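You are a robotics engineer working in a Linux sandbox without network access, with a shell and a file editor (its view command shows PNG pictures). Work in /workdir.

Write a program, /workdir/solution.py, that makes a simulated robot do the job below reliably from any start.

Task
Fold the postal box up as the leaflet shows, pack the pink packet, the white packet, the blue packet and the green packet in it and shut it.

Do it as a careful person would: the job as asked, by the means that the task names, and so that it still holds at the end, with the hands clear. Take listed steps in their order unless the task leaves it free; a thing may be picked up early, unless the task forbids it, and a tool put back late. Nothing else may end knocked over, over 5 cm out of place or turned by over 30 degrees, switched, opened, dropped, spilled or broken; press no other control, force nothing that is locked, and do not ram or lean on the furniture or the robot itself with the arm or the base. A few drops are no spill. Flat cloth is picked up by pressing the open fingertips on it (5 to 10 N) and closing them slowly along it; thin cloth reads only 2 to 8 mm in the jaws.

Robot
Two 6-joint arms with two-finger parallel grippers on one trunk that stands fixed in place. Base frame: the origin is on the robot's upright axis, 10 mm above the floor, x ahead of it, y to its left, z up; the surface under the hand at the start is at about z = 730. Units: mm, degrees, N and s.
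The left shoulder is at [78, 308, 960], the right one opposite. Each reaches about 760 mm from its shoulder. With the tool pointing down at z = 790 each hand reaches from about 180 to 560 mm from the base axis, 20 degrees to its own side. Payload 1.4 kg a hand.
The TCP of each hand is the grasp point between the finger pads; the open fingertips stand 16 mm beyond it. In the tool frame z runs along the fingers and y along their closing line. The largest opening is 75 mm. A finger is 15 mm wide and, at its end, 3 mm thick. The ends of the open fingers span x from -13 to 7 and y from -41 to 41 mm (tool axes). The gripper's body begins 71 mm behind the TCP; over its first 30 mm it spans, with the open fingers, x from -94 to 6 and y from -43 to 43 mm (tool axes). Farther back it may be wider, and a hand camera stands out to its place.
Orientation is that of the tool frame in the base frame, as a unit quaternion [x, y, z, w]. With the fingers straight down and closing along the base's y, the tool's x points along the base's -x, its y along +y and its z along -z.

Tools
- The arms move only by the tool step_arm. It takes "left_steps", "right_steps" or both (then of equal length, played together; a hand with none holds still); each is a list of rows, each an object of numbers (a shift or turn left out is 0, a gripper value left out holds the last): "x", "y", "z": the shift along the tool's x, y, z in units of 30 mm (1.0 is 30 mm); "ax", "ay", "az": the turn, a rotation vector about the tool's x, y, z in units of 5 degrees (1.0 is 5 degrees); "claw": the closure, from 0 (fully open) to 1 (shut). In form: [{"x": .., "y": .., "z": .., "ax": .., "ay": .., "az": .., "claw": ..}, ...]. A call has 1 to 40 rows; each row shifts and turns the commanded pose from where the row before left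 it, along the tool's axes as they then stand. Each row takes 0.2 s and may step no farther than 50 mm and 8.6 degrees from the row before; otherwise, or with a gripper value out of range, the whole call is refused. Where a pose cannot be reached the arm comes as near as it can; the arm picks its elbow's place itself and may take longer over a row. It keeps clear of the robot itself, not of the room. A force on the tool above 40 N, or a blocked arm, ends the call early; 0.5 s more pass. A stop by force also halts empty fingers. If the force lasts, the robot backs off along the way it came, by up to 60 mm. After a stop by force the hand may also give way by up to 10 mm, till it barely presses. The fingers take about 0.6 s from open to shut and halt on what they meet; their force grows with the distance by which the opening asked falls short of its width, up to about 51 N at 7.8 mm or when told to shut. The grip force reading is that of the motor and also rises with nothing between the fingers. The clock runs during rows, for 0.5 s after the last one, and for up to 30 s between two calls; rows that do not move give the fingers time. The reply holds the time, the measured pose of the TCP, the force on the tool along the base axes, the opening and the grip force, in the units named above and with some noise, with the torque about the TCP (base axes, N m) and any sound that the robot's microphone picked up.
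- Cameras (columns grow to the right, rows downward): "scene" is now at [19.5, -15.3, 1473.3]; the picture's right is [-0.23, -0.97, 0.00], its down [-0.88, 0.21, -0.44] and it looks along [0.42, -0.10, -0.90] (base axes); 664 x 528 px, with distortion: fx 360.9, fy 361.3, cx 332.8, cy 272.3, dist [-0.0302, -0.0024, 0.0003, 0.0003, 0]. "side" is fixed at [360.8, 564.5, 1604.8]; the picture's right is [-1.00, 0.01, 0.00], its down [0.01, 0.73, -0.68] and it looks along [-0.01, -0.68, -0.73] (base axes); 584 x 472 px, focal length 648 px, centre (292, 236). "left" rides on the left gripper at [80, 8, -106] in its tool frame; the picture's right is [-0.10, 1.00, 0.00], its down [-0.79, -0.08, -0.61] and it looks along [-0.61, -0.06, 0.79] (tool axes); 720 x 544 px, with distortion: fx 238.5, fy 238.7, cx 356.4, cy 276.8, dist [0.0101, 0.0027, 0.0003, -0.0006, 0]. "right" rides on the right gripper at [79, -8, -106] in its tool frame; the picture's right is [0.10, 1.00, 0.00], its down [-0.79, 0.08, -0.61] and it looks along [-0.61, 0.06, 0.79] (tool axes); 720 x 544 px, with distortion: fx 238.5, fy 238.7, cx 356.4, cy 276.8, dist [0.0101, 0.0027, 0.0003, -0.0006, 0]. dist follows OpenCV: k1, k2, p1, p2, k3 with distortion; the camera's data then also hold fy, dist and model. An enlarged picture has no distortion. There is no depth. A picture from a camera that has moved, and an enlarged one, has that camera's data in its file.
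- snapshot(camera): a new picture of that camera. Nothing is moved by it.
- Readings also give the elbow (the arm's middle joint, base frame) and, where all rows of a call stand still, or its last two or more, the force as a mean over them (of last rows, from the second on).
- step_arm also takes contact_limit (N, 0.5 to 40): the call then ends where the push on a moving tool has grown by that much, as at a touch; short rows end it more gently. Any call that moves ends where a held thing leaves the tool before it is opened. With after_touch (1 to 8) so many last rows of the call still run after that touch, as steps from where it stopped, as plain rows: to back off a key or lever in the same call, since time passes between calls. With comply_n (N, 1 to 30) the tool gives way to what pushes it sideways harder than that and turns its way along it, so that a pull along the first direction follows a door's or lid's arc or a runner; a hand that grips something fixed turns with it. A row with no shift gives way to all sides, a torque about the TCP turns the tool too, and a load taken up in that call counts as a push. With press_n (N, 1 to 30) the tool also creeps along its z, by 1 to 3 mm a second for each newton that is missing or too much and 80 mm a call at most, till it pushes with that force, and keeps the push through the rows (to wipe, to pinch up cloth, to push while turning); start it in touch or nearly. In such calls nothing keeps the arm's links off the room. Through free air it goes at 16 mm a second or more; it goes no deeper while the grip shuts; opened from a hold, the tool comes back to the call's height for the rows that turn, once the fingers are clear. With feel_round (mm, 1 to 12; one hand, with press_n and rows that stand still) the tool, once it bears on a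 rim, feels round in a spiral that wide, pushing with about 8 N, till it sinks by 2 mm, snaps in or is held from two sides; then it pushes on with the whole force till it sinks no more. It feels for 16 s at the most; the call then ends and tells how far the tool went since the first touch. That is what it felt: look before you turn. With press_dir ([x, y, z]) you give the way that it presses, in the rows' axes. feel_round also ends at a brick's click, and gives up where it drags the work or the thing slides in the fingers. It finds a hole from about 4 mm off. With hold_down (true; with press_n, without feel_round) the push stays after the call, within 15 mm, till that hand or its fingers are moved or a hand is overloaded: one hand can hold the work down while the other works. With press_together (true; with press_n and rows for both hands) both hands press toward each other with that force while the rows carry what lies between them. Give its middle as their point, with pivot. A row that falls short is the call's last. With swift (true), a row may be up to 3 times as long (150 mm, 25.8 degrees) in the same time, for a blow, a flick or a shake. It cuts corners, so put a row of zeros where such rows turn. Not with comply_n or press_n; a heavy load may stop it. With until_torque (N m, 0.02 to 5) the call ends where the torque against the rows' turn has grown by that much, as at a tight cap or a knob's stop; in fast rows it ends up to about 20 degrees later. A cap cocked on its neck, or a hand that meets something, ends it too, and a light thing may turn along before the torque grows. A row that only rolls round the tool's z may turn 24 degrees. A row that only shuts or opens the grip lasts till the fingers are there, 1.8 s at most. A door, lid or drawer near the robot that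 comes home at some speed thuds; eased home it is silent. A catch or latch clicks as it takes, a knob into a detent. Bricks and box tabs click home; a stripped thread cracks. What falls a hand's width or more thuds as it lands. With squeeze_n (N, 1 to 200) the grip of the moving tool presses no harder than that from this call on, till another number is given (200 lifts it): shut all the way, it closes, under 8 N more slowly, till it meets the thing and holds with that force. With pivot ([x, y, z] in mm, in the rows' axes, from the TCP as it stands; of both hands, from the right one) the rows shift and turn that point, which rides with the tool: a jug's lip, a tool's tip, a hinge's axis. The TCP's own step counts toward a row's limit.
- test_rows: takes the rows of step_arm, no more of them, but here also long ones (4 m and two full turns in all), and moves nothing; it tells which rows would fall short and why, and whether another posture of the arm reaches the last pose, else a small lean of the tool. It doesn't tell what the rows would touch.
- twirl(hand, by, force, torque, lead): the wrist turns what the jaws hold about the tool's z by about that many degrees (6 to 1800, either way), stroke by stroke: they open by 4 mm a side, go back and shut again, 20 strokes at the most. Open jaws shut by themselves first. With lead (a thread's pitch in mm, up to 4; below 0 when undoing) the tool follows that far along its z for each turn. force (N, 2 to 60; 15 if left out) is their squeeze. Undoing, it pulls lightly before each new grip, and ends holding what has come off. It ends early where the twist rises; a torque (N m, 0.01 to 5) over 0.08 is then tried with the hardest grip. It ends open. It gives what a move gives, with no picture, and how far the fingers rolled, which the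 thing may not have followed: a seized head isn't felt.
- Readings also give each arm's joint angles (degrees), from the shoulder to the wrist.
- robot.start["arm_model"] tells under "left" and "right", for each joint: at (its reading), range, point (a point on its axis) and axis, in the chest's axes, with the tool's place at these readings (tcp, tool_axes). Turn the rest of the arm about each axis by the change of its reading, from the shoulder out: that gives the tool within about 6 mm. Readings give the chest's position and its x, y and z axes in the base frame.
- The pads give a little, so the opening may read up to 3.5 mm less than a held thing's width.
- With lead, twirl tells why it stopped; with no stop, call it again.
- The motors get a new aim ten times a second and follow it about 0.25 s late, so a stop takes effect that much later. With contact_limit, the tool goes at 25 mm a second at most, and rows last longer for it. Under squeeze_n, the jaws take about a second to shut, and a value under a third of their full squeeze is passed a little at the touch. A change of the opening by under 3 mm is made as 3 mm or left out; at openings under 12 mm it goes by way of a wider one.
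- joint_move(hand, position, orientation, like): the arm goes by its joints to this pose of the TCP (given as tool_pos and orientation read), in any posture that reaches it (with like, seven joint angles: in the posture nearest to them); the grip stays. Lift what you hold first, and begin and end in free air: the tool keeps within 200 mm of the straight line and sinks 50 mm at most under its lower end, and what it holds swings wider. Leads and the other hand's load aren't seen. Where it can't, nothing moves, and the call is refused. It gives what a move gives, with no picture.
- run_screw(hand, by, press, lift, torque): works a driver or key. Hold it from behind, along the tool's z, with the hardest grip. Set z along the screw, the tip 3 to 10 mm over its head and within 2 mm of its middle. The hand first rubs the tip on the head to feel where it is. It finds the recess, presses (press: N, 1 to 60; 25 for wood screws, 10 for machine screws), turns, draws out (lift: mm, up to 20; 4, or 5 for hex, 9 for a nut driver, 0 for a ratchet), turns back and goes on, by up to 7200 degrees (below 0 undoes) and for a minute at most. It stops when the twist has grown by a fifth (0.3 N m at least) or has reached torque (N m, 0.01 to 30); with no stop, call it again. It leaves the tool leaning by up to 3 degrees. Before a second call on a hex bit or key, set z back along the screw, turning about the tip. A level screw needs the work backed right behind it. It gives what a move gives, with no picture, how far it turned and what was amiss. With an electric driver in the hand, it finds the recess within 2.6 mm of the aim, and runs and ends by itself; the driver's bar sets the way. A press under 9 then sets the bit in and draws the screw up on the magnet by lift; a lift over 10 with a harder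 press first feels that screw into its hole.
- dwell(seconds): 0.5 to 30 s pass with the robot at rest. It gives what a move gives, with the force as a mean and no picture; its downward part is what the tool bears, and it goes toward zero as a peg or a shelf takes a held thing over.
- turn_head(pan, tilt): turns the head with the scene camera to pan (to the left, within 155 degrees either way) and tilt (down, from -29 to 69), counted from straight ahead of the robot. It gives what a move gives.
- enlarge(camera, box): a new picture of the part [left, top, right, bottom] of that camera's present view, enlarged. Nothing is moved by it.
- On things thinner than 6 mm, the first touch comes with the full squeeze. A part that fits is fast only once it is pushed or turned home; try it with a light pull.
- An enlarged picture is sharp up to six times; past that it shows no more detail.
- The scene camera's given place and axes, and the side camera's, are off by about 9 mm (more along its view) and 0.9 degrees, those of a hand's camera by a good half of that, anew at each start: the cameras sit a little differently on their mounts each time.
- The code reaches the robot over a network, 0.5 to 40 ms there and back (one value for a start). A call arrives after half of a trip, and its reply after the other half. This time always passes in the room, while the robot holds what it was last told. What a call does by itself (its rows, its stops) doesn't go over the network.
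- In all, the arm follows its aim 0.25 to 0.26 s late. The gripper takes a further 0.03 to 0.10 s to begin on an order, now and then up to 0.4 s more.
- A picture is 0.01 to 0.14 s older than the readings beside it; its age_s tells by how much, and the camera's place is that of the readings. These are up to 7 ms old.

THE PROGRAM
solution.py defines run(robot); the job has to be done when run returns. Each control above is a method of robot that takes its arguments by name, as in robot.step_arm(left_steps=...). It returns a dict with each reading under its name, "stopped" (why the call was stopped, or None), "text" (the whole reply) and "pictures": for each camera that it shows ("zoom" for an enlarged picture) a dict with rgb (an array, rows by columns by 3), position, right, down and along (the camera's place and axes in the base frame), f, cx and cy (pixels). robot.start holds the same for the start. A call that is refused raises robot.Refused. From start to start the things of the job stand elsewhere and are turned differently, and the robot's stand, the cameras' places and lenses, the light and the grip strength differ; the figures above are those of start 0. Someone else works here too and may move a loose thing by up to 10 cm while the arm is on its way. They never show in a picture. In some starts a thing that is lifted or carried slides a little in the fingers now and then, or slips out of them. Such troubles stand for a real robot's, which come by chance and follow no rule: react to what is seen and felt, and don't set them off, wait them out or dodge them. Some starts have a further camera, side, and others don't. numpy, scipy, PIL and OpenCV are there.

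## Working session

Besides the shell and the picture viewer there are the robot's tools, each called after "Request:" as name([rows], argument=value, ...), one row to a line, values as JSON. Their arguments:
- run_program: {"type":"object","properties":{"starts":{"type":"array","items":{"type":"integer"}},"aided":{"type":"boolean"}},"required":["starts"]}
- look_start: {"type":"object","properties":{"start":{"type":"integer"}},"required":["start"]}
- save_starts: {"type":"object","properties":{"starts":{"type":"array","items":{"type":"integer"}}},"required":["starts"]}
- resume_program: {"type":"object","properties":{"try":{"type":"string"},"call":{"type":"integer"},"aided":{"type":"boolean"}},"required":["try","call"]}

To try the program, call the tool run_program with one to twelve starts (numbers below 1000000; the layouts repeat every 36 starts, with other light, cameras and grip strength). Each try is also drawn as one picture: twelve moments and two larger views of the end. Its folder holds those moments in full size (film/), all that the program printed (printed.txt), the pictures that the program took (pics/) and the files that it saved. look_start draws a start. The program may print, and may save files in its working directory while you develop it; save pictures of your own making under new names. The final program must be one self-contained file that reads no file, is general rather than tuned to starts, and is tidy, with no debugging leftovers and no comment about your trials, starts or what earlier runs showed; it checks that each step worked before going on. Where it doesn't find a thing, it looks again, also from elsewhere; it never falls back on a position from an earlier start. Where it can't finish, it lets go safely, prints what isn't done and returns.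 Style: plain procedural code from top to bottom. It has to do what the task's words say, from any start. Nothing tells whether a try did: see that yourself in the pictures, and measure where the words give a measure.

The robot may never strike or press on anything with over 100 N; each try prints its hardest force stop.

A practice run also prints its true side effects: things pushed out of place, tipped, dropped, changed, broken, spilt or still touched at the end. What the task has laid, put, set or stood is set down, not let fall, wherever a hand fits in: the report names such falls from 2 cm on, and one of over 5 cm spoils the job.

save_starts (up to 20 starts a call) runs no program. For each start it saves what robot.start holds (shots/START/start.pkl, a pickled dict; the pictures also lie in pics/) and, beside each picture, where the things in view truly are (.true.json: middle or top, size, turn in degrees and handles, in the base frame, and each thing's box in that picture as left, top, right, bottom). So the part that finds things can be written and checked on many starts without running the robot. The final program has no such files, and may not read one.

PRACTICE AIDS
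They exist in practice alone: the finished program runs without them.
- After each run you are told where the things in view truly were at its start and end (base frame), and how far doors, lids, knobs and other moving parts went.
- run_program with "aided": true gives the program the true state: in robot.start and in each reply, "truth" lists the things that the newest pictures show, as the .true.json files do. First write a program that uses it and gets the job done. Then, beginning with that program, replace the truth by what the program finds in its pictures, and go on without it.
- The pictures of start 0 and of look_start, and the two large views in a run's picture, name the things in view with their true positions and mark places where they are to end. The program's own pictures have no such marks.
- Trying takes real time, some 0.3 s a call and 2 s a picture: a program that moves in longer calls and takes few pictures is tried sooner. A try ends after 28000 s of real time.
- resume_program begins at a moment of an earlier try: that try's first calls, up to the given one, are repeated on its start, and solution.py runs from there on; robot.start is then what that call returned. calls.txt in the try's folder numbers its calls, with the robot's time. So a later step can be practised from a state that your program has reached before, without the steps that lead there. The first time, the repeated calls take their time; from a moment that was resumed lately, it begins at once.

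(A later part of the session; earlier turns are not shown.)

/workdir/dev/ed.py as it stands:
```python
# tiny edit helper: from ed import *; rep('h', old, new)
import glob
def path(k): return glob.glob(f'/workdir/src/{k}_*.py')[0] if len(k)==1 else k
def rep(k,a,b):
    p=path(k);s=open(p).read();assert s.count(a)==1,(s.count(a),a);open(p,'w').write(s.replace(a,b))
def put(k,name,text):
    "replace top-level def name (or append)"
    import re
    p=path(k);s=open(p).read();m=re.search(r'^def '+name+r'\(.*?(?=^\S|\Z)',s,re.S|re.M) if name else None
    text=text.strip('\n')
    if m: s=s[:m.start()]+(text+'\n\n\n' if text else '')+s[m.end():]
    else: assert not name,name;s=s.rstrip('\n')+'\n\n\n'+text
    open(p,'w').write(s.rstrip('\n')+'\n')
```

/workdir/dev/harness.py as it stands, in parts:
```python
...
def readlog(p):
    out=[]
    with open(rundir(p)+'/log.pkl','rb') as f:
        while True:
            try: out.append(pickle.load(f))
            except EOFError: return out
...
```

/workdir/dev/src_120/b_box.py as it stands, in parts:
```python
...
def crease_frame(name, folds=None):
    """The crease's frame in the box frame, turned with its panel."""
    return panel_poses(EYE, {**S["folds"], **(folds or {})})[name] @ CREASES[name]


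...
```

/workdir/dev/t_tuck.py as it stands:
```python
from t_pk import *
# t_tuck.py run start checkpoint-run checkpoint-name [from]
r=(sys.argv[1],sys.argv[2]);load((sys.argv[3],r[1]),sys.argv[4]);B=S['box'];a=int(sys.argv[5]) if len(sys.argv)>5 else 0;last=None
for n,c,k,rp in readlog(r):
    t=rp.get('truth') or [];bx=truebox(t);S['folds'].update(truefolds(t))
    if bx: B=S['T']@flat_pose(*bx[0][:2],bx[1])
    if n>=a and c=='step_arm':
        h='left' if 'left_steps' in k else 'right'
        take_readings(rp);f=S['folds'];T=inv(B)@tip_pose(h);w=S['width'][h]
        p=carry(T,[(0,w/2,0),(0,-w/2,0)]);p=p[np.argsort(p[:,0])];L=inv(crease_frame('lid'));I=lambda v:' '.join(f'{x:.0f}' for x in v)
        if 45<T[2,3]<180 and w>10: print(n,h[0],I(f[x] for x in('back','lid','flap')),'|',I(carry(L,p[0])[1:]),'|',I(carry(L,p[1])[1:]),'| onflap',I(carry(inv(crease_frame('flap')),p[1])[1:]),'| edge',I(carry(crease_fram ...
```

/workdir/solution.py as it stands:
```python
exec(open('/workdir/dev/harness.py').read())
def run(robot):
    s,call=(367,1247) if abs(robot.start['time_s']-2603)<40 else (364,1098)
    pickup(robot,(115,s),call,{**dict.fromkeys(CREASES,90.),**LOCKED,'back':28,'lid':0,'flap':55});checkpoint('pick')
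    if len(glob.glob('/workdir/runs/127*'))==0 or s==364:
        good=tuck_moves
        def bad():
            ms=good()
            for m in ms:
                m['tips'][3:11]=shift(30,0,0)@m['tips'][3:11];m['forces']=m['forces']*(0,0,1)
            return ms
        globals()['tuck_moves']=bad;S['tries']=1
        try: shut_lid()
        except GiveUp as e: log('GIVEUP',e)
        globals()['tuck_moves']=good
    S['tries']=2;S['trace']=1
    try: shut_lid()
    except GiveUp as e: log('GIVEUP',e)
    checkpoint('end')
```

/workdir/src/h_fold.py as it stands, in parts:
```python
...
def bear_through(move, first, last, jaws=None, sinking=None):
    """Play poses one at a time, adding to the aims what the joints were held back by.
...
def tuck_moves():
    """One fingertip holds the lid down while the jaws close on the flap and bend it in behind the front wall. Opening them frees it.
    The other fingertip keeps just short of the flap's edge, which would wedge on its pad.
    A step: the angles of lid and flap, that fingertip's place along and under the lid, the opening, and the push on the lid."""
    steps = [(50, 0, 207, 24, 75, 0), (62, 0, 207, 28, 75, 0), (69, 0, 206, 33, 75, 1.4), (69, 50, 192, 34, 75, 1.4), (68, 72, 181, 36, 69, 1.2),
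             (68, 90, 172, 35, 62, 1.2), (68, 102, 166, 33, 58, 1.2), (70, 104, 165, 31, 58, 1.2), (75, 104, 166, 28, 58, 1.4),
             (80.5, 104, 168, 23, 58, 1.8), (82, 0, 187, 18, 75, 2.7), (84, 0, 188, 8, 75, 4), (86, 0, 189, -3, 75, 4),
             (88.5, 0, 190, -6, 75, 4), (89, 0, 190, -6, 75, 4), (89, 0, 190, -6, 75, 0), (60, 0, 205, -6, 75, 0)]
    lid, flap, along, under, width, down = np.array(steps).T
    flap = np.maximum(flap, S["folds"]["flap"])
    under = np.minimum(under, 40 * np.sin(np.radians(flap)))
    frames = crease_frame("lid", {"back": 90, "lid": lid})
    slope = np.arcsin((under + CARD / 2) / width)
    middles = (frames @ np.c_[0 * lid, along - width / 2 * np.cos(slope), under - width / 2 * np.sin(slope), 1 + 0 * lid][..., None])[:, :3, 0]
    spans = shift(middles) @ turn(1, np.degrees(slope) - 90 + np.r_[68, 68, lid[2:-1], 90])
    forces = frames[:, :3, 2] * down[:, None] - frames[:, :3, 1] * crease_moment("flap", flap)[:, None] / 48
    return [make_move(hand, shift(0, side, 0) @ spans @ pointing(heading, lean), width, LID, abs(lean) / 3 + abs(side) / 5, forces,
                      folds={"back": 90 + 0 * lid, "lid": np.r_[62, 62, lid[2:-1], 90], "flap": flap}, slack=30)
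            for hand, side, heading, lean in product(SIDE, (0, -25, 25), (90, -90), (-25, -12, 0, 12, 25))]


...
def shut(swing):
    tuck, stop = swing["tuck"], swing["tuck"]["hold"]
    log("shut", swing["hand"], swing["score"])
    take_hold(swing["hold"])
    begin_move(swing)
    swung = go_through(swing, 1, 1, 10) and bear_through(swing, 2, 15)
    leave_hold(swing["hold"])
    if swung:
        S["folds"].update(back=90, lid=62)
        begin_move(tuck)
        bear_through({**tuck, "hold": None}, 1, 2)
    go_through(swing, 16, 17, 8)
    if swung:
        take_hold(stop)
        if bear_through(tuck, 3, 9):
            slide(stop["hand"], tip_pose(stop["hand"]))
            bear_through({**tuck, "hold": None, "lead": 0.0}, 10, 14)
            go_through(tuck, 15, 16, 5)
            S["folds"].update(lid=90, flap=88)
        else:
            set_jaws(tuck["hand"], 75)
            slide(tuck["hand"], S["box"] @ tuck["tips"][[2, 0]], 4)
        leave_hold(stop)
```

```bash
cd /workdir/dev && for r in 126_start367 127_start364 128_start367; do grep -v "^\[[0-9]*\] [0-9]* back [0-9/]* lid [-0-9/]*  |" ../runs/$r/o.txt | grep -v settle | grep -v "\] 1[1-4] back" | tail -n +4; done; python3 t_tuck.py 126 367 117 pick 1345 | head -12;  python3 t_tuck.py 127 364 118 pick 1190 | head -12
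```

```text
[1256] shut right 40.7
[1318] look [493. -45.  68.] err [0.6 1.2 0.6] 0.83 1.00 back 51/50 lid 50/51 flap 46/46 RW 84/89
[1318] GIVEUP the lid does not stay shut
[1318] shut right 41.8
[1350] 1 back 90/84 lid 62/70 flap 46/46  | err 0 1 -4 | F -0 -0 1 w 75 0 | box -4 -1 0 0
[1351] 2 back 90/86 lid 69/78 flap 46/46  | err 2 2 -4 | F 0 1 2 w 75 0 | box -4 -1 0 0
[1352] 2 back 90/85 lid 69/75 flap 46/46  | err -0 1 1 | F -0 -0 -1 w 75 0 | box -4 -1 0 0
[1358] 3 back 90/86 lid 69/78 flap 50/48  | err 4 3 -5 | F -1 -1 -4 w 75 0 | box 2 -1 -1 0
[1360] 4 back 90/87 lid 68/85 flap 72/60  | err -5 7 -9 | F -1 0 2 w 69 0 | box 2 -1 0 0
[1362] 5 back 90/87 lid 68/85 flap 90/58  | err 0 6 -6 | F -3 0 3 w 62 2 | box 2 -1 0 0
[1363] 6 back 90/86 lid 68/83 flap 102/55  | err 1 -7 6 | F -3 1 3 w 58 2 | box 2 -1 0 0
[1364] 7 back 90/87 lid 70/85 flap 104/55  | err 2 -1 1 | F -4 -1 -3 w 58 2 | box 2 -1 0 0
[1365] 8 back 90/87 lid 75/88 flap 104/48  | err 1 -2 4 | F -5 0 -1 w 58 2 | box 2 -1 0 0
[1366] 9 back 90/87 lid 80/89 flap 104/38  | err -1 -6 10 | F -5 -0 -3 w 58 2 | box 2 -1 -1 0
[1367] 9 back 90/87 lid 80/89 flap 104/34  | err -1 -6 9 | F -5 0 -5 w 58 2 | box 2 -1 -1 0
[1369] 10 back 90/88 lid 82/87 flap 46/47  | err 2 3 -2 | F 0 -0 -3 w 75 0 | box 1 -2 -1 0
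[1380] look [495. -41.  68.] err [0.4 1.3 0.8] 0.84 1.00 back 51/50 lid 54/54 flap 35/37
[1380] shut right 32.7
[1409] 1 back 90/84 lid 62/70 flap 35/37  | err 0 2 -2 | F -0 -0 0 w 74 0 | box -3 -2 0 0
[1410] 2 back 90/86 lid 69/77 flap 35/37  | err 2 2 -4 | F 0 -0 -1 w 74 0 | box -3 -2 0 0
[1411] 2 back 90/85 lid 69/76 flap 35/37  | err -1 1 1 | F -0 0 2 w 74 0 | box -3 -2 0 0
[1418] 3 back 90/86 lid 69/78 flap 50/54  | err -1 4 -7 | F -1 0 1 w 75 1 | box 1 -2 0 0
[1420] 4 back 90/86 lid 68/83 flap 72/61  | err -4 5 -7 | F -3 0 2 w 69 1 | box 2 -1 0 0
[1421] 5 back 90/87 lid 68/85 flap 90/56  | err 2 5 -6 | F -3 0 3 w 62 2 | box 1 -2 0 0
[1422] 6 back 90/86 lid 68/84 flap 102/47  | err 1 -3 3 | F -3 1 2 w 58 2 | box 1 -2 0 0
[1423] 7 back 90/87 lid 70/84 flap 104/47  | err 1 -4 4 | F -4 -1 -4 w 58 2 | box 1 -2 0 0
[1424] 8 back 90/87 lid 75/88 flap 104/44  | err 1 1 2 | F -4 -0 -1 w 58 2 | box 1 -2 0 0
[1425] 9 back 90/87 lid 80/89 flap 104/34  | err -0 -7 9 | F -5 -0 -3 w 58 1 | box 1 -2 0 0
[1426] 9 back 90/87 lid 80/90 flap 104/29  | err -1 -6 8 | F -5 -0 -6 w 58 2 | box 1 -2 0 0
[1428] 10 back 90/88 lid 82/88 flap 35/39  | err 0 4 -3 | F 0 0 -3 w 75 0 | box -0 -1 0 0
[1439] look [496. -39.  69.] err [0.8 1.9 0.3] 0.84 1.00 back 51/50 lid 54/54 flap 33/36
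[1439] GIVEUP the lid does not stay shut
[1439] CHECKPOINT end
[1107] shut right 41.5
[1166] look [506. -56.  65.] err [0.1 0.8 0.1] 0.84 1.00 back 51/50 lid 51/52 flap 42/46
[1166] GIVEUP the lid does not stay shut
[1166] shut right 36.7
[1200] 1 back 90/84 lid 62/70 flap 42/46  | err 1 3 -4 | F 0 1 2 w 74 0 | box -2 -1 -0 0
[1201] 2 back 90/85 lid 69/76 flap 42/46  | err 1 3 -1 | F 0 -1 -3 w 74 0 | box -2 -1 -0 0
[1202] 2 back 90/86 lid 69/77 flap 42/46  | err -1 1 -2 | F 0 0 1 w 74 0 | box -2 -1 -0 0
[1208] 3 back 90/86 lid 69/77 flap 50/52  | err 1 3 -4 | F -1 -1 -3 w 74 1 | box 2 -1 -0 0
[1210] 4 back 90/86 lid 68/82 flap 72/64  | err -4 4 -5 | F -2 1 1 w 70 1 | box 3 -0 -0 0
[1212] 5 back 90/86 lid 68/83 flap 90/66  | err 2 3 -5 | F -3 0 2 w 62 1 | box 2 -1 1 0
[1213] 6 back 90/86 lid 68/83 flap 102/68  | err 6 3 -5 | F -5 0 1 w 58 2 | box 2 -1 1 0
[1214] 7 back 90/86 lid 70/84 flap 104/67  | err 5 3 -2 | F -6 -1 -2 w 58 2 | box 0 -2 1 0
[1216] 8 back 90/87 lid 75/85 flap 104/63  | err 2 3 5 | F -6 -2 -2 w 58 2 | box -1 -3 1 0
[1218] 9 back 90/87 lid 80/88 flap 104/48  | err 2 -2 9 | F -7 -3 -4 w 58 2 | box -2 -5 -0 0
[1220] 9 back 90/87 lid 80/88 flap 104/43  | err 1 -2 7 | F -7 -3 -5 w 58 2 | box -2 -5 -0 0
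[1222] 10 back 90/89 lid 82/87 flap 42/42  | err -1 1 -4 | F 0 -0 -3 w 75 0 | box -6 -8 -0 0
[1233] look [511. -61.  64.] err [-0.4  0.7  0.6] 0.85 1.00 back 51/50 lid 52/53 flap 40/43 RW 82/87
[1233] shut right 28.3
[1267] 1 back 90/84 lid 62/70 flap 40/43  | err 1 1 -5 | F 0 1 2 w 75 0 | box -2 -1 0 0
[1268] 2 back 90/85 lid 69/76 flap 40/43  | err 1 3 -1 | F 0 -1 -3 w 75 0 | box -2 -1 0 0
[1269] 2 back 90/85 lid 69/76 flap 40/43  | err 1 2 -0 | F -0 -1 -1 w 75 0 | box -2 -1 0 0
[1276] 3 back 90/86 lid 69/78 flap 50/54  | err 1 4 -5 | F -1 -0 -1 w 75 0 | box 4 -0 0 0
[1278] 4 back 90/86 lid 68/78 flap 72/74  | err -2 5 -6 | F -3 0 1 w 69 1 | box 4 -0 0 0
[1279] 5 back 90/86 lid 68/78 flap 90/90  | err -1 5 -6 | F -3 1 3 w 62 2 | box 4 -0 0 0
[1280] 6 back 90/86 lid 68/76 flap 102/95  | err 2 3 -1 | F -4 -0 2 w 59 2 | box 4 -1 0 0
[1281] 7 back 90/86 lid 70/77 flap 104/98  | err 2 2 2 | F -5 -2 -4 w 59 2 | box 3 -3 0 0
[1283] 8 back 90/86 lid 75/81 flap 104/100  | err -1 1 -0 | F -4 -1 -1 w 59 2 | box 2 -3 0 0
[1284] 9 back 90/86 lid 80/83 flap 104/98  | err -2 -1 5 | F -4 -2 -4 w 59 2 | box 0 -5 0 0
[1285] 9 back 90/86 lid 80/84 flap 104/98  | err -1 -1 3 | F -4 -2 -5 w 59 2 | box 0 -5 0 0
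[1287] 10 back 90/87 lid 82/85 flap 40/91  | err -9 -1 0 | F 2 0 -4 w 75 1 | box -0 -6 0 0
[1298] look [514. -53.  63.] err [0.7 1.1 0.4] 0.93 1.00 back 87/88 lid 92/95 flap 53/85 RBE 84/89 RW 76/88 LBE 81/90
[1298] GIVEUP the lid does not stay shut
[1298] CHECKPOINT end
[1256] shut right 41.4
[1265] 2 back 30/nan lid 0/-2  | err -1 3 -1 | F 1 -0 -0 w 0 36 | box -1 -2 -0 0
[1267] 3 back 40/nan lid 12/1  | err 2 -2 5 | F 2 0 0 w 0 36 | box -3 -1 -0 0
[1269] 4 back 50/nan lid 12/2  | err 2 -0 1 | F 1 -0 -1 w 0 36 | box -3 -1 -0 0
[1270] 5 back 60/nan lid 12/3  | err -0 0 -2 | F 2 -0 -1 w 0 36 | box -3 -1 -0 0
[1271] 6 back 70/nan lid 12/5  | err 2 -2 1 | F 1 0 -1 w 0 36 | box -3 -1 -0 0
[1286] 1 back 90/90 lid 62/64 flap 54/55  | err 0 2 -5 | F -0 -0 2 w 75 0 | box -3 -2 -0 0
[1287] 2 back 90/90 lid 69/71 flap 54/55  | err 0 2 -2 | F 0 0 1 w 75 0 | box -3 -2 -0 0
[1288] 2 back 90/90 lid 69/68 flap 54/55  | err -1 -1 4 | F 0 -0 -1 w 75 0 | box -3 -2 -0 0
[1294] 3 back 90/90 lid 69/72 flap 54/55  | err 4 2 -3 | F -0 -1 -4 w 75 0 | box -2 -1 -0 0
[1296] 4 back 90/90 lid 68/78 flap 72/64  | err 0 4 -8 | F -2 1 3 w 69 1 | box 0 -1 -0 0
[1298] 5 back 90/89 lid 68/80 flap 90/67  | err 4 4 -5 | F -4 0 2 w 62 1 | box 0 -1 -0 0
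[1300] 6 back 90/86 lid 68/82 flap 102/70  | err 5 2 -3 | F -5 -0 2 w 59 2 | box 1 -2 -0 0
[1301] 7 back 90/86 lid 70/82 flap 104/70  | err 4 -0 1 | F -6 -2 -4 w 59 2 | box -1 -5 -1 0
[1303] 8 back 90/86 lid 75/84 flap 104/66  | err 2 -2 7 | F -7 -2 -3 w 59 3 | box -1 -5 -1 0
[1305] 9 back 90/87 lid 80/87 flap 104/51  | err 2 -2 9 | F -8 -3 -5 w 59 2 | box -2 -6 -1 0
[1307] 9 back 90/87 lid 80/89 flap 104/41  | err 1 -3 6 | F -9 -3 -6 w 59 3 | box -2 -6 -2 0
[1309] 10 back 90/89 lid 82/87 flap 54/43  | err 1 2 -4 | F 0 -0 -3 w 75 0 | box -6 -7 -2 0
[1320] look [495. -53.  66.] err [0.7 1.2 0.5] 0.83 1.00 back 51/50 lid 52/53 flap 40/42
[1320] shut right 41.8
[1356] 1 back 90/85 lid 62/71 flap 40/42  | err 2 3 -5 | F -0 0 2 w 75 0 | box -3 -1 -0 0
[1357] 2 back 90/86 lid 69/76 flap 40/42  | err 1 3 -3 | F 0 -1 -3 w 75 0 | box -3 -1 -0 0
[1358] 2 back 90/85 lid 69/74 flap 40/42  | err 0 -2 4 | F 0 0 1 w 75 0 | box -3 -1 -0 0
[1364] 3 back 90/86 lid 69/78 flap 50/53  | err 2 2 -5 | F -1 -0 -3 w 75 0 | box 1 -0 -0 0
[1366] 4 back 90/86 lid 68/84 flap 72/62  | err -5 7 -7 | F -2 0 2 w 69 1 | box 2 -1 -0 0
[1367] 5 back 90/87 lid 68/86 flap 90/52  | err -2 4 -5 | F -3 1 3 w 62 1 | box 2 -1 -0 0
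[1368] 6 back 90/86 lid 68/83 flap 102/52  | err 1 -6 6 | F -3 1 2 w 58 2 | box 2 -1 -0 0
[1369] 7 back 90/87 lid 70/87 flap 104/51  | err 3 4 -6 | F -4 -0 -2 w 58 2 | box 2 -1 -0 0
[1371] 8 back 90/87 lid 75/87 flap 104/51  | err 2 -1 5 | F -4 -0 -1 w 58 2 | box 2 -1 -0 0
[1372] 9 back 90/87 lid 80/89 flap 104/39  | err -0 -9 11 | F -5 -0 -3 w 58 2 | box 1 -0 -0 0
[1373] 9 back 90/87 lid 80/90 flap 104/32  | err -0 -7 8 | F -5 -0 -6 w 58 2 | box 1 -0 -0 0
[1375] 10 back 90/88 lid 82/88 flap 40/42  | err 3 2 -4 | F 0 0 -3 w 75 0 | box 0 -1 -0 0
[1386] look [496. -49.  66.] err [0.8 1.1 0.7] 0.85 1.00 back 51/50 lid 53/54 flap 37/40 RW 83/88 LW 90/86
[1386] GIVEUP the lid does not stay shut
[1386] CHECKPOINT end
1348 l 84 70 46 | 226 42 | 239 112 | onflap 127 31 | edge 97 109 w75 B 493 -49 69
1349 l 84 70 46 | 140 -44 | 209 -15 | onflap 15 -36 | edge 97 109 w75
1350 l 84 70 46 | 146 -6 | 214 27 | onflap 48 -10 | edge 97 109 w75
1351 l 86 78 46 | 145 -7 | 216 17 | onflap 42 -19 | edge 105 80 w75
1352 l 85 75 46 | 146 -6 | 215 23 | onflap 46 -14 | edge 103 90 w75
1358 l 86 78 48 | 129 -7 | 199 19 | onflap 32 -6 | edge 105 77 w75 B 495 -44 68
1360 l 87 85 60 | 116 -24 | 180 -0 | onflap 3 -7 | edge 102 44 w69
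1362 l 87 85 58 | 119 -27 | 177 -4 | onflap -1 -6 | edge 102 42 w62
1363 l 86 83 55 | 121 -33 | 174 -8 | onflap -6 -5 | edge 104 53 w58
1364 l 87 85 55 | 118 -28 | 172 -6 | onflap -6 -3 | edge 104 45 w58
1365 l 87 88 48 | 117 -27 | 172 -6 | onflap -5 -4 | edge 107 39 w58
1366 l 87 89 38 | 116 -26 | 172 -6 | onflap -5 -4 | edge 112 39 w58
1198 l 84 70 46 | 227 82 | 242 66 | onflap 95 -4 | edge 98 109 w74 B 506 -58 65
1199 l 84 70 46 | 139 -43 | 208 -14 | onflap 14 -35 | edge 98 109 w74
1200 l 84 70 46 | 145 -7 | 212 25 | onflap 45 -11 | edge 98 109 w74
1201 l 85 76 46 | 144 -5 | 214 20 | onflap 43 -16 | edge 104 87 w74
1202 l 86 77 46 | 142 -7 | 212 17 | onflap 39 -16 | edge 104 84 w74
1208 l 86 77 52 | 126 -7 | 195 20 | onflap 30 -5 | edge 103 78 w74 B 508 -54 65
1210 l 86 82 64 | 117 -22 | 180 6 | onflap 8 -4 | edge 99 54 w70
1212 l 86 83 66 | 122 -22 | 179 3 | onflap 5 -4 | edge 98 48 w62
1213 l 86 83 68 | 124 -21 | 177 3 | onflap 4 -3 | edge 97 47 w58
1214 l 86 84 67 | 124 -20 | 177 3 | onflap 5 -2 | edge 97 46 w58
1216 l 87 85 63 | 123 -19 | 177 4 | onflap 5 -2 | edge 100 43 w58
1218 l 87 88 48 | 124 -21 | 178 -0 | onflap 3 -4 | edge 107 39 w58 B 510 -60 65
```

```bash
cd /workdir/dev && cat > e_.py <<'EOF'
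from ed import *
s=open(path('h')).read()
a=s.index('    """One fingertip holds the lid down while the jaws');b=s.index('    frames = crease_frame("lid", {"back": 90, "lid": lid})')
s=s[:a]+'''    """One fingertip holds the lid down while the other finger's pad leads the flap's edge round its arc, well past square.
    Only then can that finger slide up the flap without wedging, to make way for the front wall. Opening the jaws frees it.
    A step: the angles of lid and flap, that fingertip's place along and under the lid, the opening, and the push on the lid."""
    steps = [(50, 0, 210, 32, 75, 0), (61, 0, 210, 36, 75, 0), (67, 0, 207, 41, 75, 1.4), (66, 52, 190, 44, 75, 1.2), (66, 72, 178, 48, 75, 1),
             (66, 90, 165, 50, 73, 1), (66, 106, 154, 48, 70, 1), (68, 108, 159, 38, 64, 1.2), (71, 108, 164, 31, 60, 1.2), (76, 106, 167, 27, 58, 1.4),
             (80.5, 104, 168, 23, 58, 1.8), (82, 0, 187, 18, 75, 2.7), (84, 0, 188, 8, 75, 4), (87, 0, 189, -4, 75, 4),
             (89, 0, 190, -6, 75, 4), (89, 0, 190, -6, 75, 0), (60, 0, 205, -6, 75, 0)]
    lid, flap, along, under, width, down = np.array(steps).T
    flap = np.maximum(flap, S["folds"]["flap"])
    under = np.minimum(under, 48 * np.sin(np.radians(flap)) + 2)
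'''+s[b:]
open(path('h'),'w').write(s)
rep('h','bear_through(tuck, 3, 9)','bear_through(tuck, 3, 10)')
rep('h','"lead": 0.0}, 10, 14)','"lead": 0.0}, 11, 14)')
EOF
python3 e_.py; sed -i "s#runs/127\*#runs/130*#" ../solution.py
```

```text
(no output)
```

Request:
resume_program(try="115_start367", call=1247, aided=true)

```text
start 367: the program ran to its end; ended at 2939 s after 204 calls; force stops 0; side effects: none; picture: runs/129_start367/film.png
truly, at the start (base frame, mm): postal box middle [323.0, -207.0, 732.0], turned 140.0 degrees; packet middle [535.0, 127.0, 743.0], turned -148.0 degrees; postal box inside top [322.0, -209.0, 733.0], turned 140.0 degrees; packet middle [624.0, -134.0, 740.0], turned -82.0 degrees; packet middle [468.0, 40.0, 741.0], turned 106.0 degrees; packet middle [547.0, -32.0, 744.0], turned 170.0 degrees; postal box right front ear middle [300.0, -33.0, 732.0], turned to -0.0 degrees (shut 90.0, open 0.0); postal box left side middle [423.0, -292.0, 732.0], turned to 0.0 degrees (shut 90.0, open 0.0); postal box back wall middle [249.0, -296.0, 732.0], turned to -0.0 degrees (shut 90.0, open 0.0); postal box right side middle [224.0, -123.0, 732.0], turned to 0.0 degrees (shut 90.0, open 0.0); postal box left back ear middle [348.0, -380.0, 732.0], turned to 0.0 degrees (shut 90.0, open 0.0); postal box front wall middle [398.0, -119.0, 732.0], turned to -0.0 degrees (shut 90.0, open 0.0); postal box inner wall middle [433.0, -78.0, 732.0], turned to 0.0 degrees (shut 90.0, open 0.0); postal box wall top middle [416.0, -98.0, 732.0], turned to -0.0 degrees (shut 90.0, open 0.0); postal box left front ear middle [499.0, -202.0, 732.0], turned to -0.0 degrees (shut 90.0, open 0.0); postal box right back ear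 middle [149.0, -211.0, 732.0], turned to 0.0 degrees (shut 90.0, open 0.0)
truly, at the end (base frame, mm): postal box middle [514.0, -25.0, 732.0], turned 157.0 degrees; packet middle [482.0, 10.0, 746.0], turned 158.0 degrees; postal box inside top [513.0, -26.0, 733.0], turned 157.0 degrees; packet middle [450.0, -57.0, 743.0], turned -23.0 degrees; packet middle [562.0, -26.0, 744.0], turned -23.0 degrees; packet middle [539.0, -90.0, 747.0], turned 158.0 degrees; postal box leaflet middle [556.0, -479.0, 863.0], turned -134.0 degrees
truly, parts that move: postal box right front ear turns from 90 (shut) to 0 (open) degrees: -0 at the start, -0 to -0 on the way, -0 at the end; postal box left side turns from 90 (shut) to 0 (open) degrees: 0 at the start, 0 to 89.5 on the way, 89.5 at the end; postal box back wall turns from 90 (shut) to 0 (open) degrees: -0 at the start, -0 to 90.5 on the way, 88.6 at the end; postal box right side turns from 90 (shut) to 0 (open) degrees: 0 at the start, 0 to 90 on the way, 89.8 at the end; postal box left back ear turns from 90 (shut) to 0 (open) degrees: 0 at the start, 0 to 90.8 on the way, 89.9 at the end; postal box front wall turns from 90 (shut) to 0 (open) degrees: -0 at the start, -0 to 89.5 on the way, 89.4 at the end; postal box inner wall turns from 90 (shut) to 0 (open) degrees: 0 at the start, 0 to 99.5 on the way, 94.9 at the end; postal box wall top turns from 90 (shut) to 0 (open) degrees: -0 at the start, -0 to 84.2 on the way, 84.2 at the end
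```

Request:
resume_program(try="115_start364", call=1098, aided=true)

```text
start 364: the program ran to its end; ended at 2613 s after 139 calls; force stops 0; side effects: none; picture: runs/130_start364/film.png
truly, at the start (base frame, mm): postal box middle [329.0, -224.0, 738.0], turned 128.0 degrees; packet middle [633.0, 78.0, 750.0], turned -13.0 degrees; postal box inside top [327.0, -225.0, 740.0], turned 128.0 degrees; packet middle [530.0, -27.0, 746.0], turned -97.0 degrees; packet middle [600.0, -155.0, 747.0], turned 167.0 degrees; packet middle [720.0, -71.0, 751.0], turned 6.0 degrees; postal box right front ear middle [342.0, -49.0, 738.0], turned to -0.0 degrees (shut 90.0, open 0.0); postal box right side middle [249.0, -121.0, 738.0], turned to 0.0 degrees (shut 90.0, open 0.0); postal box back wall middle [237.0, -295.0, 738.0], turned to -0.0 degrees (shut 90.0, open 0.0); postal box left side middle [409.0, -327.0, 738.0], turned to 0.0 degrees (shut 90.0, open 0.0); postal box front wall middle [420.0, -153.0, 738.0], turned to -0.0 degrees (shut 90.0, open 0.0); postal box left back ear middle [317.0, -398.0, 738.0], turned to 0.0 degrees (shut 90.0, open 0.0); postal box wall top middle [442.0, -137.0, 738.0], turned to -0.0 degrees (shut 90.0, open 0.0); postal box right back ear middle [158.0, -191.0, 738.0], turned to 0.0 degrees (shut 90.0, open 0.0); postal box left front ear middle [501.0, -255.0, 738.0], turned to -0.0 degrees (shut 90.0, open 0.0); postal box inner wall middle [463.0, -120.0, 738.0], turned to 0.0 degrees (shut 90.0, open 0.0)
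truly, at the end (base frame, mm): postal box middle [546.0, 19.0, 738.0], turned 138.0 degrees; packet middle [532.0, 67.0, 753.0], turned -43.0 degrees; postal box inside top [545.0, 18.0, 740.0], turned 138.0 degrees; packet middle [594.0, 10.0, 749.0], turned 138.0 degrees; packet middle [481.0, 11.0, 750.0], turned 132.0 degrees; packet middle [551.0, -51.0, 754.0], turned -42.0 degrees; postal box leaflet middle [604.0, -489.0, 869.0], turned -148.0 degrees
truly, parts that move: postal box right front ear turns from 90 (shut) to 0 (open) degrees: -0 at the start, -0 to -0 on the way, -0 at the end; postal box right side turns from 90 (shut) to 0 (open) degrees: 0 at the start, 0 to 89.8 on the way, 89.6 at the end; postal box back wall turns from 90 (shut) to 0 (open) degrees: -0 at the start, -0 to 90.5 on the way, 51.6 at the end; postal box left side turns from 90 (shut) to 0 (open) degrees: 0 at the start, 0 to 89 on the way, 89 at the end; postal box front wall turns from 90 (shut) to 0 (open) degrees: -0 at the start, -0 to 89.5 on the way, 89.5 at the end; postal box left back ear turns from 90 (shut) to 0 (open) degrees: 0 at the start, 0 to 90.1 on the way, 86.3 at the end; postal box wall top turns from 90 (shut) to 0 (open) degrees: -0 at the start, -0 to 80.4 on the way, 80.4 at the end; postal box right back ear turns from 90 (shut) to 0 (open) degrees: 0 at the start, 0 to 90.1 on the way, 86.8 at the end
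```

Request:
resume_program(try="115_start367", call=1247, aided=true)

```text
start 367: the program ran to its end; ended at 2751 s after 87 calls; force stops 0; side effects: none; picture: runs/131_start367/film.png
truly, at the start (base frame, mm): postal box middle [323.0, -207.0, 732.0], turned 140.0 degrees; packet middle [535.0, 127.0, 743.0], turned -148.0 degrees; postal box inside top [322.0, -209.0, 733.0], turned 140.0 degrees; packet middle [624.0, -134.0, 740.0], turned -82.0 degrees; packet middle [468.0, 40.0, 741.0], turned 106.0 degrees; packet middle [547.0, -32.0, 744.0], turned 170.0 degrees; postal box right front ear middle [300.0, -33.0, 732.0], turned to -0.0 degrees (shut 90.0, open 0.0); postal box left side middle [423.0, -292.0, 732.0], turned to 0.0 degrees (shut 90.0, open 0.0); postal box back wall middle [249.0, -296.0, 732.0], turned to -0.0 degrees (shut 90.0, open 0.0); postal box right side middle [224.0, -123.0, 732.0], turned to 0.0 degrees (shut 90.0, open 0.0); postal box left back ear middle [348.0, -380.0, 732.0], turned to 0.0 degrees (shut 90.0, open 0.0); postal box front wall middle [398.0, -119.0, 732.0], turned to -0.0 degrees (shut 90.0, open 0.0); postal box inner wall middle [433.0, -78.0, 732.0], turned to 0.0 degrees (shut 90.0, open 0.0); postal box wall top middle [416.0, -98.0, 732.0], turned to -0.0 degrees (shut 90.0, open 0.0); postal box left front ear middle [499.0, -202.0, 732.0], turned to -0.0 degrees (shut 90.0, open 0.0); postal box right back ear middle [149.0, -211.0, 732.0], turned to 0.0 degrees (shut 90.0, open 0.0)
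truly, at the end (base frame, mm): postal box middle [501.0, -36.0, 732.0], turned 157.0 degrees; packet middle [470.0, 1.0, 746.0], turned 158.0 degrees; postal box inside top [500.0, -37.0, 733.0], turned 157.0 degrees; packet middle [440.0, -64.0, 743.0], turned -23.0 degrees; packet middle [550.0, -35.0, 744.0], turned -22.0 degrees; packet middle [529.0, -97.0, 747.0], turned 159.0 degrees; postal box leaflet middle [556.0, -479.0, 863.0], turned -134.0 degrees
truly, parts that move: postal box right front ear turns from 90 (shut) to 0 (open) degrees: -0 at the start, -0 to -0 on the way, -0 at the end; postal box left side turns from 90 (shut) to 0 (open) degrees: 0 at the start, 0 to 89.4 on the way, 89.4 at the end; postal box back wall turns from 90 (shut) to 0 (open) degrees: -0 at the start, -0 to 90.5 on the way, 89.8 at the end; postal box right side turns from 90 (shut) to 0 (open) degrees: 0 at the start, 0 to 90 on the way, 89.9 at the end; postal box left back ear turns from 90 (shut) to 0 (open) degrees: 0 at the start, 0 to 91.1 on the way, 89.6 at the end; postal box front wall turns from 90 (shut) to 0 (open) degrees: -0 at the start, -0 to 89.5 on the way, 89.5 at the end; postal box inner wall turns from 90 (shut) to 0 (open) degrees: 0 at the start, 0 to 99.5 on the way, 99.5 at the end; postal box wall top turns from 90 (shut) to 0 (open) degrees: -0 at the start, -0 to 79.5 on the way, 79.5 at the end
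```

```bash
cd /workdir/dev && for r in 129_start367 130_start364 131_start367; do grep -v "^\[[0-9]*\] [0-9]* back [0-9/na]* lid [-0-9/]*  |" ../runs/$r/o.txt | grep -v settle | grep -v "\] \(1[2-4]\|[12]\) back" | tail -n +4; done
```

```text
[1256] shut right 42.0
[1301] STOPPED stopped in row 3 (left hand): the held thing left the tool; the commanded pose is now the measured one
[1307] STOPPED stopped in row 3 (left hand): the held thing left the tool; the commanded pose is now the measured one
[1322] look [500. -48.  66.] err [0.6 1.8 0.2] 0.83 1.00 top 78/84 inner 102/95 back 50/50 lid 54/54 flap 20/23 RBE 82/87 LBE 69/86 LW 104/86
[1322] GIVEUP the lid does not stay shut
[1322] shut right 42.5
[1360] 3 back 90/87 lid 66/86 flap 52/35  | err -13 11 -16 | F -1 1 2 w 75 1 | box 4 0 -0 0
[1362] 4 back 90/87 lid 66/87 flap 72/33  | err -6 6 -3 | F -1 0 2 w 75 0 | box 4 -1 -0 0
[1363] 5 back 90/87 lid 66/87 flap 90/33  | err -4 -0 2 | F -1 0 -0 w 75 0 | box 4 -1 -0 0
[1364] 6 back 90/87 lid 66/88 flap 106/33  | err -3 -2 1 | F -1 -1 -2 w 70 0 | box 4 -1 -0 0
[1365] 7 back 90/87 lid 68/87 flap 108/33  | err -4 -1 -1 | F 1 2 2 w 64 0 | box 4 -1 -0 0
[1366] 8 back 90/87 lid 71/85 flap 108/33  | err -3 -0 5 | F 1 1 1 w 60 0 | box 4 -1 -0 0
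[1367] 9 back 90/89 lid 76/88 flap 106/33  | err -0 1 0 | F 0 0 -0 w 57 0 | box 4 -1 -0 0
[1368] 10 back 90/90 lid 80/88 flap 104/26  | err -0 -1 7 | F 0 -1 -2 w 57 0 | box 4 -1 -0 0
[1369] 10 back 90/89 lid 80/90 flap 104/12  | err -2 -1 4 | F -0 -1 -3 w 57 0 | box 4 -1 -0 0
[1371] 11 back 90/90 lid 82/88 flap 20/12  | err -7 -0 1 | F 1 0 -3 w 74 0 | box 9 -1 -0 0
[1381] look [504. -38.  66.] err [1.2 1.5 0.7] 0.84 1.00 top 78/84 inner 102/95 back 51/50 lid 54/54 flap 21/22 RBE 82/87 LBE 69/86 LW 104/86
[1381] shut right 33.3
[1425] 3 back 90/85 lid 66/76 flap 52/50  | err 6 -0 -6 | F -4 1 -1 w 75 0 | box 3 -1 0 0
[1426] 4 back 90/85 lid 66/73 flap 72/78  | err -2 2 -1 | F -4 1 -0 w 75 0 | box 4 -0 1 0
[1427] 5 back 90/85 lid 66/74 flap 90/96  | err -3 4 -4 | F -4 0 -1 w 72 1 | box 3 1 1 0
[1428] 6 back 90/85 lid 66/73 flap 106/106  | err -0 3 1 | F -4 -1 -4 w 70 2 | box 3 1 1 0
[1429] 7 back 90/84 lid 68/70 flap 108/124  | err -14 2 3 | F -1 -0 -2 w 64 1 | box 4 -0 0 0
[1430] STOPPED stopped in row 2 (left hand): the held thing left the tool; the commanded pose is now the measured one
[1431] 8 back 90/85 lid 71/71 flap 108/131  | err -16 2 3 | F 1 -1 -5 w 59 3 | box 4 -0 0 0
[1433] 9 back 90/85 lid 76/74 flap 106/132  | err -15 1 7 | F 2 -2 -6 w 59 7 | box 5 -1 0 0
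[1435] 10 back 90/86 lid 80/74 flap 104/132  | err -13 0 12 | F 2 -4 -9 w 59 13 | box 5 -2 0 0
[1437] 10 back 90/86 lid 80/74 flap 104/132  | err -12 0 11 | F 3 -5 -12 w 59 12 | box 5 -2 0 0
[1439] 11 back 90/88 lid 82/85 flap 21/92  | err -1 1 -2 | F 1 0 -3 w 75 0 | box 9 -2 0 0
[1451] look [508. -29.  67.] err [0.9 2.3 0.2] 0.91 1.00 top 78/84 inner 102/95 back 89/89 lid 91/94 flap 56/86 RBE 84/90 RW 78/88 LBE 84/90 LW 104/88
[1451] GIVEUP the lid does not stay shut
[1451] CHECKPOINT end
[1107] shut right 41.8
[1150] STOPPED stopped in row 3 (left hand): the held thing left the tool; the commanded pose is now the measured one
[1170] look [510. -59.  63.] err [-0.2  0.8  0.5] 0.85 1.00 back 50/50 lid 52/52 flap 35/38 RW 82/87
[1170] GIVEUP the lid does not stay shut
[1170] shut right 37.0
[1211] 3 back 90/85 lid 66/76 flap 52/45  | err 8 -0 -5 | F -2 1 0 w 75 0 | box 4 0 1 0
[1213] 4 back 90/85 lid 66/73 flap 72/85  | err -7 3 -2 | F -3 1 1 w 75 0 | box 4 2 1 0
[1214] 5 back 90/85 lid 66/72 flap 90/96  | err -4 4 -1 | F -3 -0 -1 w 72 1 | box 4 2 2 0
[1215] STOPPED stopped in row 3 (left hand): the held thing left the tool; the commanded pose is now the measured one
[1216] STOPPED stopped in row 1 (left hand): the held thing left the tool; the commanded pose is now the measured one
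[1217] STOPPED stopped in row 1 (left hand): the held thing left the tool; the commanded pose is now the measured one
[1218] STOPPED stopped in row 1 (left hand): the held thing left the tool; the commanded pose is now the measured one
[1219] STOPPED stopped in row 1 (left hand): the held thing left the tool; the commanded pose is now the measured one
[1228] look [540.  21.  48.] err [-0.3  1.3  0.4] 0.82 1.00 back 52/52 lid 54/54 flap 60/61
[1230] look [540.  21.  48.] err [-0.3  1.3  0.5] 0.82 1.00 back 52/52 lid 53/54 flap 60/61
[1230] place [ 430. -150.   72.] 35.5 31 overhang -22.4
[1231] faint scene pink 52 white 50 blue 11 green 9
[1231] tow [540.2  21.4  48. ] None []
[1231] tow [540.2  21.4  48. ] None []
[1231] tow [540.2  21.4  48. ] None []
[1231] tow [540.2  21.4  48. ] None []
[1231] place [ 430. -150.   72.] 35.5 31 overhang -22.4
[1232] faint scene pink 52 white 50 blue 8 green 9
[1232] tow [540.2  21.4  48. ] None []
[1232] tow [540.2  21.4  48. ] None []
[1232] tow [540.2  21.4  48. ] None []
[1232] tow [540.2  21.4  48. ] None []
[1232] place [450. -70.  78.] 35.2 30 overhang 36.1
[1233] faint scene pink 52 white 50 blue 8 green 9
[1237] tow [540.2  21.4  48. ] None []
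[1237] tow [540.2  21.4  48. ] None []
[1237] tow [540.2  21.4  48. ] None []
[1237] tow [540.2  21.4  48. ] None []
[1237] GIVEUP the arms find no room for the next step
[1237] CHECKPOINT end
[1256] shut right 42.8
[1295] 3 back 90/90 lid 66/69 flap 55/55  | err 4 1 -3 | F -0 -1 -3 w 75 0 | box -1 -3 -0 0
[1297] 4 back 90/90 lid 66/68 flap 72/69  | err 4 1 -0 | F -3 -1 -3 w 75 0 | box -1 -3 -0 0
[1299] 5 back 90/89 lid 66/68 flap 90/95  | err -4 1 -0 | F -4 -1 -3 w 72 1 | box -1 -3 -0 0
[1301] 6 back 90/88 lid 66/68 flap 106/110  | err -5 1 2 | F -4 -2 -5 w 70 1 | box -0 -4 -0 0
[1302] 7 back 90/88 lid 68/64 flap 108/124  | err -17 -1 7 | F -1 -1 -4 w 63 3 | box 1 -4 -0 0
[1303] STOPPED stopped in row 2 (left hand): the held thing left the tool; the commanded pose is now the measured one
[1304] 8 back 90/90 lid 71/67 flap 108/132  | err -15 -0 0 | F 1 -0 -6 w 59 5 | box 1 -4 -0 0
[1306] STOPPED stopped in row 3 (left hand): the held thing left the tool; the commanded pose is now the measured one
[1307] 9 back 90/90 lid 76/72 flap 106/125  | err -5 -3 4 | F 1 -1 -6 w 59 4 | box 4 -5 -1 0
[1309] 10 back 90/90 lid 80/74 flap 104/125  | err -4 -3 8 | F 1 -1 -7 w 60 8 | box 4 -5 -1 0
[1311] 10 back 90/90 lid 80/75 flap 104/124  | err -3 -3 7 | F 1 -0 -7 w 60 8 | box 4 -5 -1 0
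[1313] 11 back 90/89 lid 82/85 flap 55/93  | err -1 2 -4 | F 1 0 -3 w 74 0 | box 8 -3 -1 0
[1325] look [496. -41.  67.] err [0.8 1.8 0.6] 0.90 1.00 back 90/90 lid 89/91 flap 76/89 RBE 86/90 RW 77/89 LBE 86/90
[1330] press [48.  22.  46.7]
[1334] look [495. -41.  67.] err [0.7 2.1 0.6] 0.91 1.00 lid 90/92 flap 76/88 RBE 86/90 RW 111/89 LBE 86/90 LW 85/88
[1334] CHECKPOINT end
```

```bash
cd /workdir/dev && python3 t_tuck.py 130 364 118 pick 1208 | head -14; python3 t_tuck.py 131 367 117 pick 1295 | head -14; cat > q_.py <<'EOF'
from t_pk import *
for n,c,k,rp in readlog((130,364)):
    if 1213<=n<=1219 and 'left_steps' in k: print(n,[{a:round(b,2) for a,b in r.items()} for r in k['left_steps']],rp['left_width'],rp['left_finger_force'],rp['time_s'])
EOF
python3 q_.py
```

```text
1211 l 85 76 45 | 133 -8 | 200 26 | onflap 38 -1 | edge 104 87 w75 B 512 -55 65
1213 l 85 73 85 | 116 -8 | 174 40 | onflap 40 3 | edge 83 80 w75
1214 l 85 72 96 | 112 -6 | 164 43 | onflap 44 4 | edge 75 78 w72
1215 l 85 72 108 | 105 -7 | 154 44 | onflap 48 4 | edge 66 78 w70
1216 l 85 72 108 | 105 -6 | 154 44 | onflap 48 4 | edge 66 78 w70
1217 l 85 72 108 | 106 -6 | 155 44 | onflap 47 4 | edge 67 78 w70
1218 l 85 72 108 | 106 -6 | 154 44 | onflap 48 4 | edge 67 78 w70
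1219 l 85 72 108 | 106 -7 | 155 44 | onflap 47 4 | edge 67 78 w70
1220 l 85 72 101 | 105 -6 | 157 48 | onflap 50 7 | edge 71 80 w75
1221 l 73 58 61 | 139 -6 | 186 53 | onflap 53 15 | edge 48 169 w75 B 525 -34 64
1234 l 52 54 61 | 111 168 | 117 176 | onflap 126 135 | edge -37 216 w75 B 541 21 48
1295 l 90 69 55 | 132 -6 | 197 32 | onflap 40 -1 | edge 104 88 w75 B 493 -50 68
1297 l 90 68 69 | 126 -6 | 185 41 | onflap 42 3 | edge 96 85 w75
1299 l 89 68 95 | 113 -6 | 164 45 | onflap 46 5 | edge 79 79 w72
1301 l 88 68 110 | 105 -6 | 153 44 | onflap 48 4 | edge 68 80 w70
1302 l 88 64 124 | 101 -6 | 143 41 | onflap 51 2 | edge 55 92 w63
1303 l 89 64 131 | 101 -5 | 142 37 | onflap 48 -1 | edge 51 90 w58
1304 l 90 67 132 | 101 -4 | 147 34 | onflap 42 -4 | edge 55 79 w59
1306 l 90 71 126 | 110 -6 | 158 29 | onflap 32 -4 | edge 60 68 w58
1307 l 90 72 125 | 110 -3 | 159 30 | onflap 32 -6 | edge 62 64 w59
1309 l 90 74 125 | 110 -3 | 161 28 | onflap 30 -6 | edge 62 57 w60
1311 l 90 75 124 | 110 -3 | 162 28 | onflap 30 -7 | edge 62 56 w60
1313 l 89 85 93 | 107 -6 | 179 11 | onflap 11 -7 | edge 82 27 w74 B 497 -42 67
1314 l 90 88 91 | 106 -6 | 181 -2 | onflap -2 -8 | edge 81 16 w75
1315 l 90 90 90 | 105 -6 | 180 -12 | onflap -12 -7 | edge 81 10 w75
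1213 [{'x': 0.09, 'y': -0.26, 'z': 0.1, 'ax': 0.65, 'ay': 0.04, 'az': -0.18, 'claw': 0.0}, {'x': 0.09, 'y': -0.25, 'z': 0.09, 'ax': 0.65, 'ay': 0.04, 'az': -0.18, 'claw': 0.0}, {'x': 0.09, 'y': -0.25, 'z': 0.09, 'ax': 0.65, 'ay': 0.05, 'az': -0.18, 'claw': 0.0}] 75.0 0.1 2521.3
1214 [{'x': 0.1, 'y': 0.05, 'z': 0.18, 'ax': 0.18, 'ay': 0.05, 'az': -0.14, 'claw': 0.03}, {'x': 0.1, 'y': 0.06, 'z': 0.17, 'ax': 0.18, 'ay': 0.05, 'az': -0.14, 'claw': 0.03}, {'x': 0.1, 'y': 0.06, 'z': 0.17, 'ax': 0.18, 'ay': 0.05, 'az': -0.14, 'claw': 0.03}] 72.2 1.3 2522.4
1215 [{'x': -0.05, 'y': -0.09, 'z': 0.03, 'ax': -0.06, 'ay': -0.1, 'az': 0.06, 'claw': 0.07}, {'x': -0.05, 'y': -0.09, 'z': 0.02, 'ax': -0.06, 'ay': -0.1, 'az': 0.05, 'claw': 0.07}, {'x': -0.05, 'y': -0.09, 'z': 0.02, 'ax': -0.06, 'ay': -0.1, 'az': 0.05, 'claw': 0.07}] 70.1 2.8 2524.4
1216 [{'x': 0.37, 'y': -0.4, 'z': 0.35, 'ax': 0.27, 'ay': 0.33, 'az': 0.14, 'claw': 0.07}] 70.1 3.1 2525.7
1217 [{'x': 0.38, 'y': -0.41, 'z': 0.36, 'ax': 0.27, 'ay': 0.33, 'az': 0.16, 'claw': 0.07}] 70.1 2.4 2527.0
1218 [{'x': 0.39, 'y': -0.41, 'z': 0.36, 'ax': 0.27, 'ay': 0.33, 'az': 0.16, 'claw': 0.07}] 70.1 2.2 2528.4
1219 [{'x': 0.39, 'y': -0.41, 'z': 0.35, 'ax': 0.28, 'ay': 0.35, 'az': 0.16, 'claw': 0.07}] 70.1 2.5 2529.7
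```

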